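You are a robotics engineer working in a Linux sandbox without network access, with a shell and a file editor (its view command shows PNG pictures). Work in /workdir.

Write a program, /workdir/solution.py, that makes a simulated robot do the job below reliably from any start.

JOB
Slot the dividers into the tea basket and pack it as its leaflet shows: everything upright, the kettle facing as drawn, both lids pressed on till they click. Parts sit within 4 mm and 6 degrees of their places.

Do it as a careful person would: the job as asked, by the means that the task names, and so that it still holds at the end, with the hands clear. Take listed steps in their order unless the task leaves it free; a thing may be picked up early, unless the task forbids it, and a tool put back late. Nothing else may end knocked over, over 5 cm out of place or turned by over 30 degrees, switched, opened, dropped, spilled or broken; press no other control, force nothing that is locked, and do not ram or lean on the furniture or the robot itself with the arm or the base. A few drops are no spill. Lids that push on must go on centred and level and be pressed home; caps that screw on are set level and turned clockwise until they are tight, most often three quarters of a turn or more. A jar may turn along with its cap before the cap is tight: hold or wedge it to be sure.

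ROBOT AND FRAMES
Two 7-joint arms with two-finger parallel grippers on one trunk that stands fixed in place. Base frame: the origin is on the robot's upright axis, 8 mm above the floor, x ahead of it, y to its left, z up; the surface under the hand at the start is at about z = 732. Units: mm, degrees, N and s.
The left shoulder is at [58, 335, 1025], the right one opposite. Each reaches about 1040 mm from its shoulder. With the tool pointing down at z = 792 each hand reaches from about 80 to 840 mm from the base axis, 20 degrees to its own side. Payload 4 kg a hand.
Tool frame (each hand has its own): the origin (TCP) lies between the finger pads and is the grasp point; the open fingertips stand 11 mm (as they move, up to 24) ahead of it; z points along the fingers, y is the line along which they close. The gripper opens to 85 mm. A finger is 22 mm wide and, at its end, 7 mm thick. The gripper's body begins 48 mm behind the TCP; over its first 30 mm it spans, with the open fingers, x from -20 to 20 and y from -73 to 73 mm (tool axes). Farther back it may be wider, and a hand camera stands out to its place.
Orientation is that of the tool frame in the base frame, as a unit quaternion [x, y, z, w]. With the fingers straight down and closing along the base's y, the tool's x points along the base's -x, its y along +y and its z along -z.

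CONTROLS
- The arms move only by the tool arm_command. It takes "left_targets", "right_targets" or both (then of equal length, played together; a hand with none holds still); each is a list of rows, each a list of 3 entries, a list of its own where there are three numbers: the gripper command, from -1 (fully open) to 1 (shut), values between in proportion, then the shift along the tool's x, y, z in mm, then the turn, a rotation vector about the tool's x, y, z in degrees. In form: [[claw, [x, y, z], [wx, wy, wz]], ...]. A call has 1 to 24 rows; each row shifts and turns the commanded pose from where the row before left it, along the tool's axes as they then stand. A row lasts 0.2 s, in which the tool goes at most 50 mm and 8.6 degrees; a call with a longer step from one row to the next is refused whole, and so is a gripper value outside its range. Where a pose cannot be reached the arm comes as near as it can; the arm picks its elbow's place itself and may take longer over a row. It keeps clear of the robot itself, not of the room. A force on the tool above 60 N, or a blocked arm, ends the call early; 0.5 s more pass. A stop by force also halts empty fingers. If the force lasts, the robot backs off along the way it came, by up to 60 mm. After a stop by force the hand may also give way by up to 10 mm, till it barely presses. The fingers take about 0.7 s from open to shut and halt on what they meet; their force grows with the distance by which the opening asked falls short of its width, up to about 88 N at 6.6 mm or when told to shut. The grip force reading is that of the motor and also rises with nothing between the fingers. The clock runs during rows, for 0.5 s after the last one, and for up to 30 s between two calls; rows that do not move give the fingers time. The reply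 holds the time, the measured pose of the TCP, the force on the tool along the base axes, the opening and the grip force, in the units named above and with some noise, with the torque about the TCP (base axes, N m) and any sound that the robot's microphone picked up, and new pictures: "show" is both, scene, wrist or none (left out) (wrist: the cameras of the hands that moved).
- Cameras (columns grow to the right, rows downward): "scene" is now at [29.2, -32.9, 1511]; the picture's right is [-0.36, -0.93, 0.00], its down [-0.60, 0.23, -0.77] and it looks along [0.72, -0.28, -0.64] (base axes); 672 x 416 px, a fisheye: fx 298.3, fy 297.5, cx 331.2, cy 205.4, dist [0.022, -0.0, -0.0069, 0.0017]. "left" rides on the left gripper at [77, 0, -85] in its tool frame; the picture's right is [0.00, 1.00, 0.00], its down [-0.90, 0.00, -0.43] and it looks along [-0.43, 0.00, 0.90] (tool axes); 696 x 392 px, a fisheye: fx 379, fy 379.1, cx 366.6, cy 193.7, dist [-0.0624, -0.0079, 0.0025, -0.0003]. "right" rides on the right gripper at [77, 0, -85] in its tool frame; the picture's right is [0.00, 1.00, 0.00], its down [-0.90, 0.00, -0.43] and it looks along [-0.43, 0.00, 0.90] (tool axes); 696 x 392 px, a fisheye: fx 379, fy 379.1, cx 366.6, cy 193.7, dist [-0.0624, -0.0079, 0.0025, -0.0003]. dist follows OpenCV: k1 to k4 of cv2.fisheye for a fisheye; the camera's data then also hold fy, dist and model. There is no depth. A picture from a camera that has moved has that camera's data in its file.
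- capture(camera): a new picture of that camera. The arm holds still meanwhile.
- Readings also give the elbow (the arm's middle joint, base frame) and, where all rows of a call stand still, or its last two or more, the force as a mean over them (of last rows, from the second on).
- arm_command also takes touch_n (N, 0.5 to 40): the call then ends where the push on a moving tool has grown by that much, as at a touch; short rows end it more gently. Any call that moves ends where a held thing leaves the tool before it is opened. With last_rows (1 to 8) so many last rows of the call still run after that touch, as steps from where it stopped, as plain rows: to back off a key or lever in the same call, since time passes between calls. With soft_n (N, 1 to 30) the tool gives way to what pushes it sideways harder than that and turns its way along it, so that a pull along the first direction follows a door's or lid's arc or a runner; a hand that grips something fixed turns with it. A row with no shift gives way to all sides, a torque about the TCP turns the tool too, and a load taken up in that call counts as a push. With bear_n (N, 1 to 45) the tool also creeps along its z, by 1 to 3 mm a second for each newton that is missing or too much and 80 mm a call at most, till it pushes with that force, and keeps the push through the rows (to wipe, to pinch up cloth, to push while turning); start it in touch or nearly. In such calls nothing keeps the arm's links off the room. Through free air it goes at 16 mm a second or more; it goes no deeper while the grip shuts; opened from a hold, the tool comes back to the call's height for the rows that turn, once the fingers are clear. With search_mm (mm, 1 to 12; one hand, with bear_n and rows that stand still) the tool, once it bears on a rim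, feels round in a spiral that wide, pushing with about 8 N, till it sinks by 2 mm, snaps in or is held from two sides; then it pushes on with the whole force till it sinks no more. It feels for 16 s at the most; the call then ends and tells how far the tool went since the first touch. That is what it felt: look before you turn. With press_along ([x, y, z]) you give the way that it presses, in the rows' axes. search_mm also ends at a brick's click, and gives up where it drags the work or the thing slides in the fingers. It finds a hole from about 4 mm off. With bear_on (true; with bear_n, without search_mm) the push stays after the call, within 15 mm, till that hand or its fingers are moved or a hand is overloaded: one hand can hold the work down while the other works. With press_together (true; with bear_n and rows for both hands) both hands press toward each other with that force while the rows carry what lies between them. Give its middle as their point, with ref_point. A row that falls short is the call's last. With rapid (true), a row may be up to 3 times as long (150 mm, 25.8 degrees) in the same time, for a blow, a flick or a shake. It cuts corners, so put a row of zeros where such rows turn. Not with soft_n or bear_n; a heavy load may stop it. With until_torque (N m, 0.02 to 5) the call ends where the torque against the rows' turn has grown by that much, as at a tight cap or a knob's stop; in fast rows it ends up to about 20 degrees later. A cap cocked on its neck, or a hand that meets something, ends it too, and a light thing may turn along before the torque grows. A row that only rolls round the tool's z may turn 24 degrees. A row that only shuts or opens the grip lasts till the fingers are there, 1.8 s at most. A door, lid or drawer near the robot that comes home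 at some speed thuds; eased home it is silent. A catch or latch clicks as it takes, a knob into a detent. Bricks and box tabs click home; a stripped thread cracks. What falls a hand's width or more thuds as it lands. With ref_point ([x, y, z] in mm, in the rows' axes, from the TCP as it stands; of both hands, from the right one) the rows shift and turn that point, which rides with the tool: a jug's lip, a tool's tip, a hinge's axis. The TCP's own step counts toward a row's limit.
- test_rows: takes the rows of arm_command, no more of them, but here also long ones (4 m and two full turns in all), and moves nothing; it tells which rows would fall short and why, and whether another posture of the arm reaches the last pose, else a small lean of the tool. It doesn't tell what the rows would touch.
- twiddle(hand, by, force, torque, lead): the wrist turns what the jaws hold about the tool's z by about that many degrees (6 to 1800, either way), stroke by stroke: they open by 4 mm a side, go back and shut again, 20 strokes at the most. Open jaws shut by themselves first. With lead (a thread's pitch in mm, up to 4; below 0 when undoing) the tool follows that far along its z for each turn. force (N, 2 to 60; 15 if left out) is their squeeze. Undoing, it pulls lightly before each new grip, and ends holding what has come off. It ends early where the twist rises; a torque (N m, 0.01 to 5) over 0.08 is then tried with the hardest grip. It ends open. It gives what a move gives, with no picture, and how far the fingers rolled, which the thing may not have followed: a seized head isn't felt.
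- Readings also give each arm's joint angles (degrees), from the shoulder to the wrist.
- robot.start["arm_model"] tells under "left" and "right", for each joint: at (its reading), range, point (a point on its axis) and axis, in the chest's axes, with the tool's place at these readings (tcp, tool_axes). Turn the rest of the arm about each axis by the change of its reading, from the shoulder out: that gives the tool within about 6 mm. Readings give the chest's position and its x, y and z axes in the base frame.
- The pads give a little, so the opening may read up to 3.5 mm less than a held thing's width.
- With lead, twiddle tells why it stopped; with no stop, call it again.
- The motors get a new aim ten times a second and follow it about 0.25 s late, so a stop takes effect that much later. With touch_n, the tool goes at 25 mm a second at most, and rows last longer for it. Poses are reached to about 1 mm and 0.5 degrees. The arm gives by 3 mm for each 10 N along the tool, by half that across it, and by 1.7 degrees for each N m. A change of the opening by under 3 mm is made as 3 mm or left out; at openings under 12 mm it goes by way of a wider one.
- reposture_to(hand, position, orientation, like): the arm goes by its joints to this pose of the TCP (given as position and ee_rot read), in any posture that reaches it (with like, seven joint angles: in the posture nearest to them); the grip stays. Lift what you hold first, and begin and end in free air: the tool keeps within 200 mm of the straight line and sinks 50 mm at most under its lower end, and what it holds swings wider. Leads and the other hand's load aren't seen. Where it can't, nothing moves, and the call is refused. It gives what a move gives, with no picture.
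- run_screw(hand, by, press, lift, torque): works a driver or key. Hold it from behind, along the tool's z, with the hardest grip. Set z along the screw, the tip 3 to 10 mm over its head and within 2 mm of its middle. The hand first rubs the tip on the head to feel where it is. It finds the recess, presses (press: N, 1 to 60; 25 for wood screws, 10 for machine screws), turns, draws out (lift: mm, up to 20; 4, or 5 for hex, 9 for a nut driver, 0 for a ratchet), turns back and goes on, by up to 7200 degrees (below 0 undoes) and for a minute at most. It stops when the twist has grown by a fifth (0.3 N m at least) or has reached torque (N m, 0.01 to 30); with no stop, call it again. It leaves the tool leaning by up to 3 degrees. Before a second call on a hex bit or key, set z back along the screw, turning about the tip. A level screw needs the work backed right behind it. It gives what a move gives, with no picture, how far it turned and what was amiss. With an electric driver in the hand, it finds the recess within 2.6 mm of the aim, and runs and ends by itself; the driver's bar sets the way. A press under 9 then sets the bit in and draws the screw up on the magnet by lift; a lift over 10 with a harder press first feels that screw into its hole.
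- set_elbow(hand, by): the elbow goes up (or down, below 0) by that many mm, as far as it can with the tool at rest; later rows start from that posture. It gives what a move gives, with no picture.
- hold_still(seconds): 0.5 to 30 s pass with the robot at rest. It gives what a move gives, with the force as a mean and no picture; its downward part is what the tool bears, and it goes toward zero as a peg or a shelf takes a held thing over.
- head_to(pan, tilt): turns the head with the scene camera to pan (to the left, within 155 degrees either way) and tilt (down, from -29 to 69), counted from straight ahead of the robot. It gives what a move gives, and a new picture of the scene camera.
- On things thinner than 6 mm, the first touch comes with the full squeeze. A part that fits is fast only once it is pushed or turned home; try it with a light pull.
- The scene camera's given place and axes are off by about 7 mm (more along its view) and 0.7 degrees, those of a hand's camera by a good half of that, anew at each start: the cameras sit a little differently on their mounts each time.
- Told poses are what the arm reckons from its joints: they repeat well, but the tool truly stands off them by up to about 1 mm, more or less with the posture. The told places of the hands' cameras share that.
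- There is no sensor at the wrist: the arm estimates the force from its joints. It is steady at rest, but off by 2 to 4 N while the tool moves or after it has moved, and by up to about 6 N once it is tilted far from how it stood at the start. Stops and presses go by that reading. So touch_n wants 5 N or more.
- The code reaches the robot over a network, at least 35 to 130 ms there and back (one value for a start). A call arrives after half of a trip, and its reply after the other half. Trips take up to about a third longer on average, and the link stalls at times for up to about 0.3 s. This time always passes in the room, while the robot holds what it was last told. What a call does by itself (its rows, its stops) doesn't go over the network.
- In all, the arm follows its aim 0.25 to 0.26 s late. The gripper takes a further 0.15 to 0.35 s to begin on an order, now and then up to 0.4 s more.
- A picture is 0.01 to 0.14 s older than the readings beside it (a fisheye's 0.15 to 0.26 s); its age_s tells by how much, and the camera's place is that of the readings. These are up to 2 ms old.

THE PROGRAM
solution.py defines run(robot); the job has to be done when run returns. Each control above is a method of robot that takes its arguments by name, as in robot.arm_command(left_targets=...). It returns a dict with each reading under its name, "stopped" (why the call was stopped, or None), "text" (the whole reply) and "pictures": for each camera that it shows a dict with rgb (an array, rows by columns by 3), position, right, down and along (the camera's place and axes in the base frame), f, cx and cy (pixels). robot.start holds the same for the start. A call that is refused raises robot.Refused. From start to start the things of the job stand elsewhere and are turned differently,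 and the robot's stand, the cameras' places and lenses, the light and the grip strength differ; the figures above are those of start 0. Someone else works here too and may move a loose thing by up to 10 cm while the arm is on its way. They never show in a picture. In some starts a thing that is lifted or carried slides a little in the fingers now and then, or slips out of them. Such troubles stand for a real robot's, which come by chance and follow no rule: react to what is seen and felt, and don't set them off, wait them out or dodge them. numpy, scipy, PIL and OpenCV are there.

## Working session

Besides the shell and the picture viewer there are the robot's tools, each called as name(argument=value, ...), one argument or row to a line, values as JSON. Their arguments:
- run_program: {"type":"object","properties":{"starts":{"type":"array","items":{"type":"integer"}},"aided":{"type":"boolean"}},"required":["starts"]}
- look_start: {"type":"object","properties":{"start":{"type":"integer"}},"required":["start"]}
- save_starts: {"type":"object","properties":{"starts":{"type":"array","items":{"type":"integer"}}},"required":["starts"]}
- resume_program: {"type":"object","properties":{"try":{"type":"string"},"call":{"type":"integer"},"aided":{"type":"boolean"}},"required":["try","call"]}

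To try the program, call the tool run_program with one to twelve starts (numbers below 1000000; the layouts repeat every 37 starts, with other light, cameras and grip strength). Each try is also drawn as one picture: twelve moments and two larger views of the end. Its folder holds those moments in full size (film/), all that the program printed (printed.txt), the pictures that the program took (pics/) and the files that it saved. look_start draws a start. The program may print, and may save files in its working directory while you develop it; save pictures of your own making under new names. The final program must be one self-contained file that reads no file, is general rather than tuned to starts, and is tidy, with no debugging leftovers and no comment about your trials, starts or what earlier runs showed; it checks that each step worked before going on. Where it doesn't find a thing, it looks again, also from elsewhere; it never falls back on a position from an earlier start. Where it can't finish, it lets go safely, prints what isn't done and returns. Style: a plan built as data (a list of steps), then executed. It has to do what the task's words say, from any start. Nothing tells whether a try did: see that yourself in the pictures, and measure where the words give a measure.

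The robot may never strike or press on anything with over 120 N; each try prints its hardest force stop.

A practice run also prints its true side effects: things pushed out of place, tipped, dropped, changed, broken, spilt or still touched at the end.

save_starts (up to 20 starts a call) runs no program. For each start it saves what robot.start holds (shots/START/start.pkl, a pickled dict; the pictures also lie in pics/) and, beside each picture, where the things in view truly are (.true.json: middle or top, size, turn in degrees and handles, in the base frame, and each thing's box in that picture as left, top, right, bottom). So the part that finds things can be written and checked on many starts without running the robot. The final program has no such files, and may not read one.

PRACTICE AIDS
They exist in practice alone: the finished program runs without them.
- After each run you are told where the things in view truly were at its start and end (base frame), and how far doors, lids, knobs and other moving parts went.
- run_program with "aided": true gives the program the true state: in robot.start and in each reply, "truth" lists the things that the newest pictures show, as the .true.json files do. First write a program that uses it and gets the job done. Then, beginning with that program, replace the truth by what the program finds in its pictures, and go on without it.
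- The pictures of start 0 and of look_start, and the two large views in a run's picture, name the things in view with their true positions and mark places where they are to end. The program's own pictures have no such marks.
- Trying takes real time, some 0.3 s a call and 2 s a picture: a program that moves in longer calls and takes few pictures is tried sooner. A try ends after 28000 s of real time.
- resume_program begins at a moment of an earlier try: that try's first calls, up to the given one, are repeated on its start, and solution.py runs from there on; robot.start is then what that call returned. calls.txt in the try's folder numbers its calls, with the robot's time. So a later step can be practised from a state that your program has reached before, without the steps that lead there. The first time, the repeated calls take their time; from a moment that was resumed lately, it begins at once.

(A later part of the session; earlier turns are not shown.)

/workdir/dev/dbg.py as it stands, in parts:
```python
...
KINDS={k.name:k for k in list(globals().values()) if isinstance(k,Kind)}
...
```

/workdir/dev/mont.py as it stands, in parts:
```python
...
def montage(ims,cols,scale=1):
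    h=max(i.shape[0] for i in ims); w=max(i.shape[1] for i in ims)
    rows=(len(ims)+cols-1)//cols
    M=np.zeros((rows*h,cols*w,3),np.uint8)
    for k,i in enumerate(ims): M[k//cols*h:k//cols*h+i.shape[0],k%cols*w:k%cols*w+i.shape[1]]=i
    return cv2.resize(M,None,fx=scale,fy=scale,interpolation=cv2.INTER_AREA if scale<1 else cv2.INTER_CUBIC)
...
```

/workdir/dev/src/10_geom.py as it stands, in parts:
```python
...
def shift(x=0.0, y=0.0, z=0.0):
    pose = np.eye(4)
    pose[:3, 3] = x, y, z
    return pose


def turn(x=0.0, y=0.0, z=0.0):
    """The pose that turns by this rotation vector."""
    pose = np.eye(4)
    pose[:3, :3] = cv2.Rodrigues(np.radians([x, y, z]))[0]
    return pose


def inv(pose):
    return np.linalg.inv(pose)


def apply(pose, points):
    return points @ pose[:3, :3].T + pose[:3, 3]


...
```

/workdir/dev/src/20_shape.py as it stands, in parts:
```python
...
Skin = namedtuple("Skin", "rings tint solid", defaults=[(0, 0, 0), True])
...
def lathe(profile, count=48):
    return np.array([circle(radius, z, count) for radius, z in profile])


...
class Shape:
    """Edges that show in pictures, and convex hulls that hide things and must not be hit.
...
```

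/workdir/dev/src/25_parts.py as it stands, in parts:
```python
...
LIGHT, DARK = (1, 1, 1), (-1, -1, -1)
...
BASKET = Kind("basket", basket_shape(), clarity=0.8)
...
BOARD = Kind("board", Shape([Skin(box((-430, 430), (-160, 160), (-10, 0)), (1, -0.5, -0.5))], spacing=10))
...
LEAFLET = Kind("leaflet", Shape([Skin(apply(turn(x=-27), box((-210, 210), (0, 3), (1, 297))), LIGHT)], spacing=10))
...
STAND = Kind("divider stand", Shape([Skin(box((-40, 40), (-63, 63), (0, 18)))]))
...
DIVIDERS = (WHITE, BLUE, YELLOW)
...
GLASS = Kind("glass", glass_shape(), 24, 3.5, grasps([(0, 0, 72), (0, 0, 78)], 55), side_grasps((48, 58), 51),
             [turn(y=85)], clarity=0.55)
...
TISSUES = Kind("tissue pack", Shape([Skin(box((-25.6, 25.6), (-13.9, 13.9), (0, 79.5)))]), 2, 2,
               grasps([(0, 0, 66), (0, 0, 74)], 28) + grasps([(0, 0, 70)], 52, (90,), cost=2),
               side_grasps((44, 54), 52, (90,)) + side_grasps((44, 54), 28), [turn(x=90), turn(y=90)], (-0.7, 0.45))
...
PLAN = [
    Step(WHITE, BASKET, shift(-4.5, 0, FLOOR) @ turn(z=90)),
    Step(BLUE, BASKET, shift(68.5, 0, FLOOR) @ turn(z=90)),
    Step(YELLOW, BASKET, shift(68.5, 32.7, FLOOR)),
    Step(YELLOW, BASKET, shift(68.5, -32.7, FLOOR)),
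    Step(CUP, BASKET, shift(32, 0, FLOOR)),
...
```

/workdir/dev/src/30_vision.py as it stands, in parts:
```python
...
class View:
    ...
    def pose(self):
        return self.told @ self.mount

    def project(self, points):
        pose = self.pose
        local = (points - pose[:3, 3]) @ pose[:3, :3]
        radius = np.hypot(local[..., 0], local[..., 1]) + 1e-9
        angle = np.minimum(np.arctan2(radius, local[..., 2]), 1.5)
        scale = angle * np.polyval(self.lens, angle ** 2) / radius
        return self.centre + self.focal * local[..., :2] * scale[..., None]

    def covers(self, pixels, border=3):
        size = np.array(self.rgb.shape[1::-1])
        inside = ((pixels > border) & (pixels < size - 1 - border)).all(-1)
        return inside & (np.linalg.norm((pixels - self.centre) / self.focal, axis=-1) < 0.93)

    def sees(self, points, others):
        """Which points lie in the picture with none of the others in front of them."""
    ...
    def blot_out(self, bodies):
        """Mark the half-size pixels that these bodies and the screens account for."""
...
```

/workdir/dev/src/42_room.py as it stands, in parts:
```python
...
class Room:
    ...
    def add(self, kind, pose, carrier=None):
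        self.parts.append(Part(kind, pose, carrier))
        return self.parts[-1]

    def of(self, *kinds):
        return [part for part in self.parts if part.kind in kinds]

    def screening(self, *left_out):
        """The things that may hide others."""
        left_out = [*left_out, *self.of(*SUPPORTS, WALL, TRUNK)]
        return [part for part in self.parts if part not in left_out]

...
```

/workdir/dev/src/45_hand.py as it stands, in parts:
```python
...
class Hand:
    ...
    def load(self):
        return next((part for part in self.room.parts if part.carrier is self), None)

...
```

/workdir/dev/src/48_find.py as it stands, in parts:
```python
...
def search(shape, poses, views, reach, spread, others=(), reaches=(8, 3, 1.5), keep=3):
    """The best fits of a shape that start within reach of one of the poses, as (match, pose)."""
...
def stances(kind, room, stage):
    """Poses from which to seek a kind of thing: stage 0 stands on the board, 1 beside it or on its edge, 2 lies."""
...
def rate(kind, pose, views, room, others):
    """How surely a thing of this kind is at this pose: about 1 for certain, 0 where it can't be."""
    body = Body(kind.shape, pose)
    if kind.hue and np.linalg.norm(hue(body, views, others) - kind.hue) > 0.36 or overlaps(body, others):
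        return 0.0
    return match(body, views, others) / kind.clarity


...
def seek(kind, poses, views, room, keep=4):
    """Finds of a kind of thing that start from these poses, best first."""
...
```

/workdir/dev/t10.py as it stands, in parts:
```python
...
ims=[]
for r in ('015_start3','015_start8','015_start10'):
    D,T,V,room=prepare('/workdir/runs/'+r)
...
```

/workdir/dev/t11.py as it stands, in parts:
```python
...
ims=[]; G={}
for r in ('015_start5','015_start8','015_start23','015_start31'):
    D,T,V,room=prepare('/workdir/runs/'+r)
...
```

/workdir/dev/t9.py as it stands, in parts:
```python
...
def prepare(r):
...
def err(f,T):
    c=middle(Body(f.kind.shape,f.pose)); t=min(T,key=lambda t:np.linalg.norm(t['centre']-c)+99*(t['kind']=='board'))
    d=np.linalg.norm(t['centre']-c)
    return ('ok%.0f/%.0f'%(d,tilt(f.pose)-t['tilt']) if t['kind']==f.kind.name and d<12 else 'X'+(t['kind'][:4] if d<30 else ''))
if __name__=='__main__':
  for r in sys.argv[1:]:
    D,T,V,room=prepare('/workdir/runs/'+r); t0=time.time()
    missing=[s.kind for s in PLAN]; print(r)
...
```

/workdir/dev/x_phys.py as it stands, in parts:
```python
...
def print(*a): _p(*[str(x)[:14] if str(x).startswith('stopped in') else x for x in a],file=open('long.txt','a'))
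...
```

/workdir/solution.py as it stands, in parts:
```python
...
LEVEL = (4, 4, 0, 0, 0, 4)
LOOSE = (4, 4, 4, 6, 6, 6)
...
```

View /workdir/v/a.png

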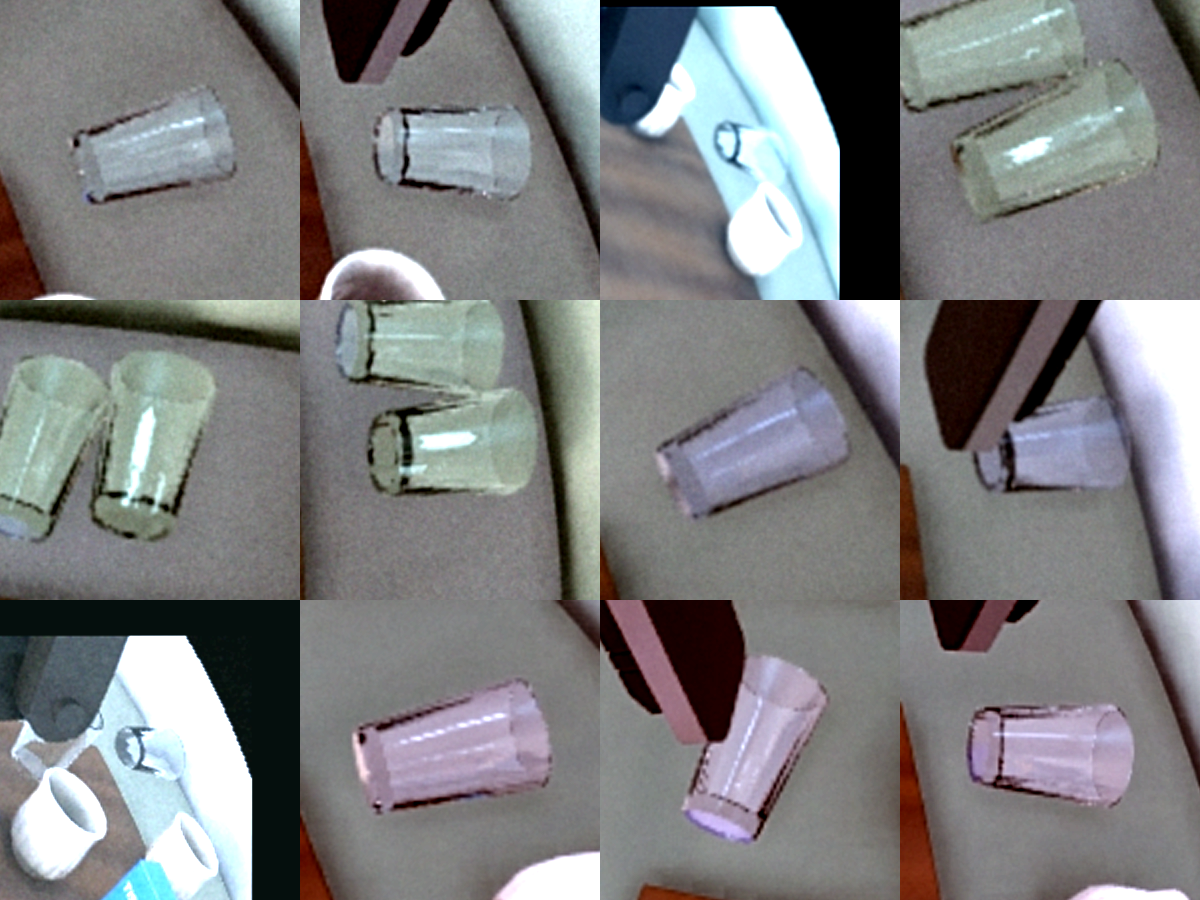

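```bash
cd /workdir/dev; cat > t12.py <<'E'
from t9 import *
import dataclasses
S={'A':GLASS.shape,
 'B':Shape([Skin(lathe([(20.8,0),(28.3,84)]))]),
 'C':Shape([Skin(lathe([(20.8,0),(28.3,84)]),solid=False)],[lathe([(20.8,0),(28.3,84)])],clear=True),
 'D':Shape([Skin(lathe([(20.8,0),(27.8,84)]),LIGHT)])}
for r in ('015_start5','015_start8','015_start10','015_start23','015_start31'):
    D,T,V,room=prepare('/workdir/runs/'+r)
    missing=[s.kind for s in PLAN if s.kind not in DIVIDERS]
    for stage in range(3):
        for v in V: v.blot_out(room.screening())
        finds=[f for k in dict.fromkeys(missing) if k is not GLASS or stage==0 for f in seek(k,stances(k,room,stage),V,room)]
        for f in sorted(finds,key=lambda f:-f.score):
            if f.kind in missing and f.score>0.3 and rate(f.kind,f.pose,V,room,room.screening())>0.64: room.add(f.kind,f.pose); missing.remove(f.kind)
    for v in V: v.blot_out(room.screening())
    print(r,[k.name for k in missing])
    for n,s in S.items():
        k=dataclasses.replace(GLASS,shape=s,clarity=1)
        F=seek(k,stances(k,room,2),V,room,keep=6)
        print('  ',n,*['%.2f%s'%(f.score,err(f,T)) for f in F])
E
time python t12.py
```

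```text
015_start5 ['glass']
   A 0.28Xblue 0.28Xblue 0.27ok1/0 0.25Xblue 0.21Xyell 0.19X
   B 0.39Xblue 0.37X 0.37Xblue 0.37ok2/6 0.29Xyell 0.26X
   C 0.58Xblue 0.57Xblue 0.57Xblue 0.57Xblue 0.40X 0.39Xyell
   D 0.23ok9/7 0.23X 0.21Xyell 0.19Xblue 0.19X 0.18Xyell
015_start8 ['glass', 'glass']
   A 0.24Xyell 0.23ok3/-0 0.23X 0.21ok6/0 0.20ok2/0 0.16X
   B 0.34ok1/0 0.33Xyell 0.32ok4/7 0.32Xyell 0.31X 0.21ok7/0
   C 0.53Xyell 0.52Xyell 0.51Xyell 0.51Xblue 0.48Xyell 0.39Xyell
   D 0.24X 0.22X 0.21ok4/0 0.19ok8/0 0.19ok6/-0 0.17Xyell
015_start10 ['glass']
   A 0.25ok4/0 0.20X 0.19X 0.16Xblue 0.12X 0.11X
   B 0.36ok3/4 0.30Xblue 0.29Xblue 0.28X 0.24X 0.17X
   C 0.47Xblue 0.47Xblue 0.46Xblue 0.39X 0.36Xyell 0.35Xblue
   D 0.24X 0.23Xyell 0.20Xyell 0.20X 0.20ok11/7 0.16X
015_start23 ['glass', 'kettle lid']
   A 0.24ok2/0 0.19Xblue 0.18Xyell 0.18ok5/0 0.17Xyell 0.17X
   B 0.37ok2/6 0.30X 0.27Xblue 0.23Xyell 0.23Xyell 0.22Xyell
   C 0.45X 0.44Xblue 0.42Xblue 0.41Xblue 0.36Xyell 0.33X
   D 0.21ok4/-0 0.20X 0.20X 0.19Xyell 0.19Xyell 0.17Xyell
015_start31 ['glass']
   A 0.31ok1/-0 0.23Xblue 0.22ok4/0 0.22ok4/0 0.16Xyell 0.15Xyell
   B 0.44ok2/-0 0.33Xblue 0.33ok8/3 0.29ok5/-0 0.21Xyell 0.21Xyell
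   C 0.51Xblue 0.39Xyell 0.33Xyell 0.32Xyell 0.30X 0.24X
   D 0.28ok5/7 0.26ok1/0 0.26ok3/-0 0.25ok7/0 0.19Xyell 0.15Xyell
real	8m9.843s
user	8m8.832s
sys	0m0.594s
```

```bash
cd /workdir/dev; cat > t12.py <<'E'
from t9 import *
import dataclasses,copy
def seeded(r):
    f='/tmp/seed_%s.pkl'%r
    D,T,V,room=prepare('/workdir/runs/'+r); z0=room.of(BASKET)[0].pose[2,3]
    if os.path.exists(f): L=pickle.load(open(f,'rb'))
    else:
        L=[]
        for v in V: v.blot_out(room.screening())
        for t in T:
            k=KINDS[t['kind']]
            if k in(BASKET,BOARD,LEAFLET): continue
            c=np.array(t['centre'])
            if k is STAND: L.append((k.name,shift(*c[:2],z0)@turn(z=t['yaw']+90),0)); continue
            P=[shift(*c)@turn(z=a)@turn(y=t['tilt'])@turn(z=b)@shift(*-k.shape.middle) for a in (range(0,360,15) if t['tilt']>3 else [t['yaw']]) for b in ((0,90) if k is TISSUES and t['tilt']>3 else (0,))]
            s,q=search(k.shape,P,V,4,LOOSE if t['tilt']>3 else LEVEL,keep=2)[0]; L.append((k.name,q,t['tilt']))
        pickle.dump(L,open(f,'wb'))
    for n,q,tl in L:
        if not(n=='glass' and tl>30): room.add(KINDS[n],q)
    return D,T,V,room
def soft(v,sig,close):
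    w=copy.copy(v); im=v.raw.astype(np.float32)
    if close: im=cv2.morphologyEx(cv2.GaussianBlur(im,(0,0),0.6),cv2.MORPH_CLOSE,cv2.getStructuringElement(cv2.MORPH_ELLIPSE,(close,close)))
    w.rgb=cv2.GaussianBlur(im,(0,0),sig); w.slopes=[cv2.Scharr(w.rgb,cv2.CV_32F,dx,1-dx)/32 for dx in(1,0)]
    w.grain=max(np.median(np.linalg.norm(w.slopes[0],axis=2)),0.5)*0.8/sig*0.7; w.responses={}
    return w
if __name__=='__main__':
  S={'B':Shape([Skin(lathe([(20.8,0),(28,84)]))]),'D':Shape([Skin(lathe([(20.8,0),(28,84)]),LIGHT)])}
  for r in sys.argv[1:]:
    D,T,V,room=seeded('015_start'+r)
    for v in V: v.blot_out(room.screening())
    print(r,['%.1f'%v.grain for v in V[-3:]])
    for n,sig,cl in (('B',0,0),('B',1.6,0),('D',1.6,0),('D',1.2,5)):
        k=dataclasses.replace(GLASS,shape=S[n],clarity=1); W=[soft(v,sig,cl) for v in V] if sig else V
        F=seek(k,stances(k,room,2),W,room,keep=6)
        print('  ',n,sig,cl,*['%.2f%s'%(f.score,err(f,T)) for f in F])
E
export OMP_NUM_THREADS=1; (python t12.py 5 8 > o1.txt 2>&1 & python t12.py 10 23 31 > o2.txt 2>&1; wait); cat o1.txt o2.txt
```

```text
5 ['1.1', '1.0', '1.1']
   B 0 0 0.37ok2/6 0.25ok6/0 0.25ok6/-0 0.24X 0.23ok7/-0 0.20ok7/7
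   B 1.6 0 0.38ok2/0 0.27ok5/-0 0.27ok5/0 0.19ok3/0 0.15X 0.13X
   D 1.6 0 0.26ok9/6 0.23ok5/-0 0.21ok8/0 0.16X 0.15X 0.14X
   D 1.2 5 0.21ok5/-0 0.20ok5/-0 0.19ok8/0 0.16X 0.15X 0.14X
8 ['1.0', '0.9', '1.0']
   B 0 0 0.35ok1/0 0.32ok4/7 0.27ok6/8 0.26ok6/6 0.21ok7/0 0.21ok8/0
   B 1.6 0 0.40ok2/-0 0.37ok1/0 0.28ok4/0 0.27ok10/0 0.26ok8/6 0.20ok4/0
   D 1.6 0 0.24ok4/0 0.23ok7/0 0.21ok9/0 0.21ok6/-0 0.21ok9/0 0.13X
   D 1.2 5 0.22ok7/0 0.22ok5/0 0.20ok2/-0 0.19ok9/-0 0.18ok6/-0 0.12X
10 ['1.4', '1.4', '1.3']
   B 0 0 0.34ok2/0 0.21ok10/-0 0.21ok6/0 0.20ok7/10 0.19X 0.18X
   B 1.6 0 0.45ok2/0 0.27ok8/9 0.26ok6/10 0.26ok6/0 0.25X 0.21X
   D 1.6 0 0.24ok2/-0 0.23X 0.21X 0.21X 0.17ok11/0 0.14ok8/0
   D 1.2 5 0.22X 0.21X 0.19ok9/-1 0.19X 0.14ok9/0 0.13ok9/-0
23 ['0.8', '0.8', '0.8']
   B 0 0 0.37ok2/6 0.23ok3/0 0.20X 0.18X 0.14ok8/-0 0.13X
   B 1.6 0 0.42ok1/6 0.22X 0.20ok5/0 0.16ok9/0 0.13X 0.11X
   D 1.6 0 0.23ok5/-6 0.22X 0.22ok6/-0 0.17ok4/5 0.14X 0.14X
   D 1.2 5 0.23X 0.20ok6/-0 0.19ok5/-0 0.15ok4/4 0.15X 0.14X
31 ['0.6', '0.6', '0.7']
   B 0 0 0.43ok2/-0 0.38ok5/-7 0.33ok8/4 0.30ok3/7 0.29ok5/-0 0.15X
   B 1.6 0 0.43ok2/0 0.43ok2/0 0.28ok2/-0 0.24ok5/6 0.19X 0.13X
   D 1.6 0 0.27ok5/6 0.27ok8/1 0.25ok1/0 0.18X 0.16X 0.12X
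   D 1.2 5 0.25ok4/-0 0.23ok1/-0 0.20ok6/0 0.16X 0.16X 0.14X
```

```bash
cd /workdir/runs; ls 011_start1 | head -20; grep -h "pick\|lift\|over" 011_start4/long.txt | cut -c1-150 | head -42; grep -h "pick" 011_start1/long.txt | cut -c1-90; python - <<'E'
import pickle
d=pickle.load(open('/workdir/shots/0/start.pkl','rb')); print(d.keys()); print(d['text'][:200] if 'text' in d else '')
E
```

```text
calls.txt
film
film.png
log.pkl
long.txt
pics
printed.txt
solution.py
  pick s0.79 d1.1/0.3 None gap 2.8 grip 24.9 F [-1.6 -0.6 -0.4]
  lift s0.85 None [-0.2 -1.2  0.5] [0.8 0.  0.6] F [-1.2 -0.3 -0.4] gap 2.8
  over s0.58 [ 0.1 -1.4 -1.2] [0.6 0.  0.6] on s0.81 d1.7/0.1
  pick s0.65 d2.4/0.4 None gap 2.8 grip 24.7 F [-1.6 -1.   1.1]
  lift s0.78 None [-0.1 -0.4  1.3] [0.7 0.5 0. ] F [ 0.9 -1.9 -1.2] gap 2.8
  over s0.66 [0.2 0.1 1.1] [ 0.6  0.8 -0.3] on s0.73 d1.1/0.5
  pick s0.75 d2.6/0.1 None gap 2.8 grip 24.8 F [-1.5 -1.7  1.8]
  lift s0.74 None [ 0.2 -0.4  0.9] [0.4 0.6 0.3] F [-1.1 -1.   0. ] gap 2.8
  over s0.77 [ 0.2 -0.5  1.5] [0.5 0.8 0.2] on s0.90 d1.5/0.1
  pick s0.76 d2.8/0.3 None gap 2.8 grip 24.4 F [0.3 0.7 1.8]
  lift s0.72 None [ 0.2 -0.1 -0.2] [0.  0.3 0.4] F [-0.2  0.5  0.8] gap 2.8
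  over s0.69 [ 1.9 -0.   1.2] [-0.1  3.6  0.3] on s0.76 d1.5/0.0
  pick s0.38 d0.6/0.3 None gap 53.6 grip 17.5 F [-0.8 -0.5  0.4]
  lift s0.39 None [ 1.1  0.4 -2.6] [0.1 0.6 0.4] F [-2.1  0.2 -1.6] gap 53.6
  over s0.42 [1.7 0.5 2.9] [ 0.1  0.8 -0.1] on s0.80 d0.8/0.5
  pick s0.38 d0.4/0.0 None gap 54.0 grip 18.2 F [-1. -1. -1.]
  lift s0.45 None [ 1.2 -0.7 -2.5] [0.4 0.7 0.4] F [-0.9  0.5 -1.8] gap 54.0
  over s0.37 [ 1.9 -0.6 -5.6] [-0.1  0.   0. ] on s0.74 d0.3/0.0
  pick s0.76 d0.4/0.6 None gap 48.8 grip 17.7 F [-0.5 -0.3 -0.1]
  lift s0.66 None [-0.2 -0.6 -0.8] [ 0.3 -0.1 -0.2] F [-1.4  0.1 -1.2] gap 48.8
  over s0.56 [ 1.  -0.6 -4.5] [0.1 0.6 0.6] on s0.83 d0.2/0.1
  pick s0.71 d0.4/0.4 None gap 56.0 grip 17.8 F [-0.9 -0.7 -0.4]
  lift s0.67 None [ 0.  -0.5 -0. ] [ 1.1 -0.   0.4] F [-0.5 -0.1 -1.8] gap 56.0
  over s0.56 [ 0.1 -0.2  1.5] [-0.3  0.4  0.1] on s0.59 d0.4/0.6
  pick s0.65 d0.3/0.2 None gap 28.0 grip 4.4 F [-1.2 -0.2 -0.1]
  lift s0.69 None [-0.3 -0.2  0.1] [-0.1  0.4 -0.3] F [ 0.  -1.  -0.8] gap 28.0
  over s0.62 [ 0.1 -0.6  0.2] [-0.   0.  -0.2] on s0.80 d5.2/0.5
  pick s0.47 d1.8/0.8 None gap 55.2 grip 16.9 F [-1.3 -0.4 -0.1]
  lift s0.45 None [ 0.5  0.8 -2.2] [ 0.1 -0.1 -0.9] F [-1.  -1.  -1.2] gap 55.2
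  over s0.41 [ 0.2  0.4 -1.2] [ 0.3 -0.   0.4] on s0.73 d0.3/0.0
  pick s0.47 d1.4/0.4 None gap 53.6 grip 17.4 F [-1.2  0.1 -0.5]
  lift s0.53 None [ 0.8 -0.  -3.2] [-0.1  0.   0. ] F [-0.8  0.4 -1.9] gap 53.6
  over s0.42 [ 0.3 -0.7 -2.9] [ 0.3 -0.1 -0.4] on s0.62 d0.2/0.0
  pick s0.56 d0.3/1.0 None gap 16.0 grip 27.4 F [-0.2 -1.   1.5]
  lift s0.21 None [ 2.3 -1.9 -0.7] [1.2 0.7 0.7] F [-0.3 -0.6 -2.5] gap 16.0
  over s0.20 [-4.  -1.4  6.1] [ 1.5 -3.1  2.2] on s0.80 d1.6/0.2
  pick s0.43 d2.5/0.1 None gap 19.6 grip 18.3 F [-0.4 -1.1  1. ]
  lift s0.61 None [ 0.2 -0.4 -0.7] [ 0.1 -0.6  0.1] F [-2.7 -1.8 -1.2] gap 19.6
  over s0.59 [ 0.1 -0.6 -0.2] [-0.2 -0.4  0.1] on s0.25 d5.6/4.2
  pick s0.85 d0.3/0.0 None gap 2.8 grip 70.0 F [-0.7 -2.1 -0.8]
  pick s0.78 d0.6/0.3 None gap 2.8 grip 70.7 F [-3.4 -0.7 -1.4]
  pick s0.80 d0.9/0.2 None gap 2.8 grip 70.1 F [-2.2 -2.1 -0.9]
  pick s0.81 d1.0/0.3 None gap 2.8 grip 70.5 F [-2.2 -0.7 -0.2]
  pick s0.39 d0.9/0.2 None gap 55.5 grip 27.4 F [-1.   0.5  0.3]
  pick s0.40 d1.1/0.3 None gap 53.5 grip 22.0 F [-1.6  0.9  0.3]
  pick s0.66 d1.0/0.3 None gap 48.8 grip 20.9 F [-0.3  1.   0.3]
  pick s0.70 d0.6/0.2 None gap 56.0 grip 23.3 F [-1.7  0.2  0.2]
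  pick s0.57 d0.8/0.1 None gap 27.5 grip 6.6 F [-1.8  0.9  0.3]
  pick s0.42 d1.8/0.1 None gap 55.5 grip 20.3 F [-1.1  0.2  0.3]
  pick s0.40 d1.1/0.4 None gap 55.5 grip 23.4 F [-0.9  0.5 -0.3]
  pick s0.56 d0.5/0.4 None gap 16.0 grip 69.1 F [-0.4 -1.9 -1.8]
dict_keys(['stopped', 'text', 'time_s', 'left_position', 'left_ee_rot', 'left_wrist_force', 'left_torque', 'left_finger_gap', 'left_finger_force', 'left_joint angles', 'left_elbow', 'right_position', 'right_ee_rot', 'right_wrist_force', 'right_torque', 'right_finger_gap', 'right_finger_force', 'right_joint angles', 'right_elbow', 'chest position', 'chest axes', 'head pan, tilt', 'pictures', 'arm_model'])
time_s: 0.0
left_position: [420.0, 187.6, 1083.1]
left_ee_rot: [-0.002, 1.0, -0.001, 0.0]
left_wrist_force: [0.0, 0.0, 0.0]
left_torque: [0.0, 0.0, 0.0]
left_finger_gap: 85.1
left_finger_force: 0.1
le
```

```bash
cd /workdir/dev; cat > t11.py <<'E'
from t9 import *
ims=[]
for r in ('015_start3','015_start10','015_start14','015_start27'):
    D,T,V,room=prepare('/workdir/runs/'+r)
    t=[t for t in T if t['kind']=='tissue pack'][0]; c=np.array(t['centre']); print(t['tilt'],apply(inv(room.of(BOARD)[0].pose),c))
    vs=[v for v in V if v.sees(c[None],v.screens+room.screening())[0] and v.covers(v.project(c),40)]
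    vs=sorted(vs,key=lambda v:np.linalg.norm(v.pose[:3,3]-c))[:2]
    for v in vs:
        u=v.project(c); s=240/150; M=np.array([[s,0,120-u[0]*s],[0,s,120-u[1]*s]])
        ims.append(cv2.warpAffine(v.raw[...,::-1],M,(240,240),flags=cv2.INTER_CUBIC)[::-1,::-1])
cv2.imwrite('/workdir/v/a.png',montage(ims,4,1))
E
python t11.py
```

```text
90 [ 142.85 -212.9     4.3 ]
90 [ 359.46 -216.67    3.26]
90 [ -52.85 -218.21    4.64]
90 [-124.92 -213.8     4.35]
```

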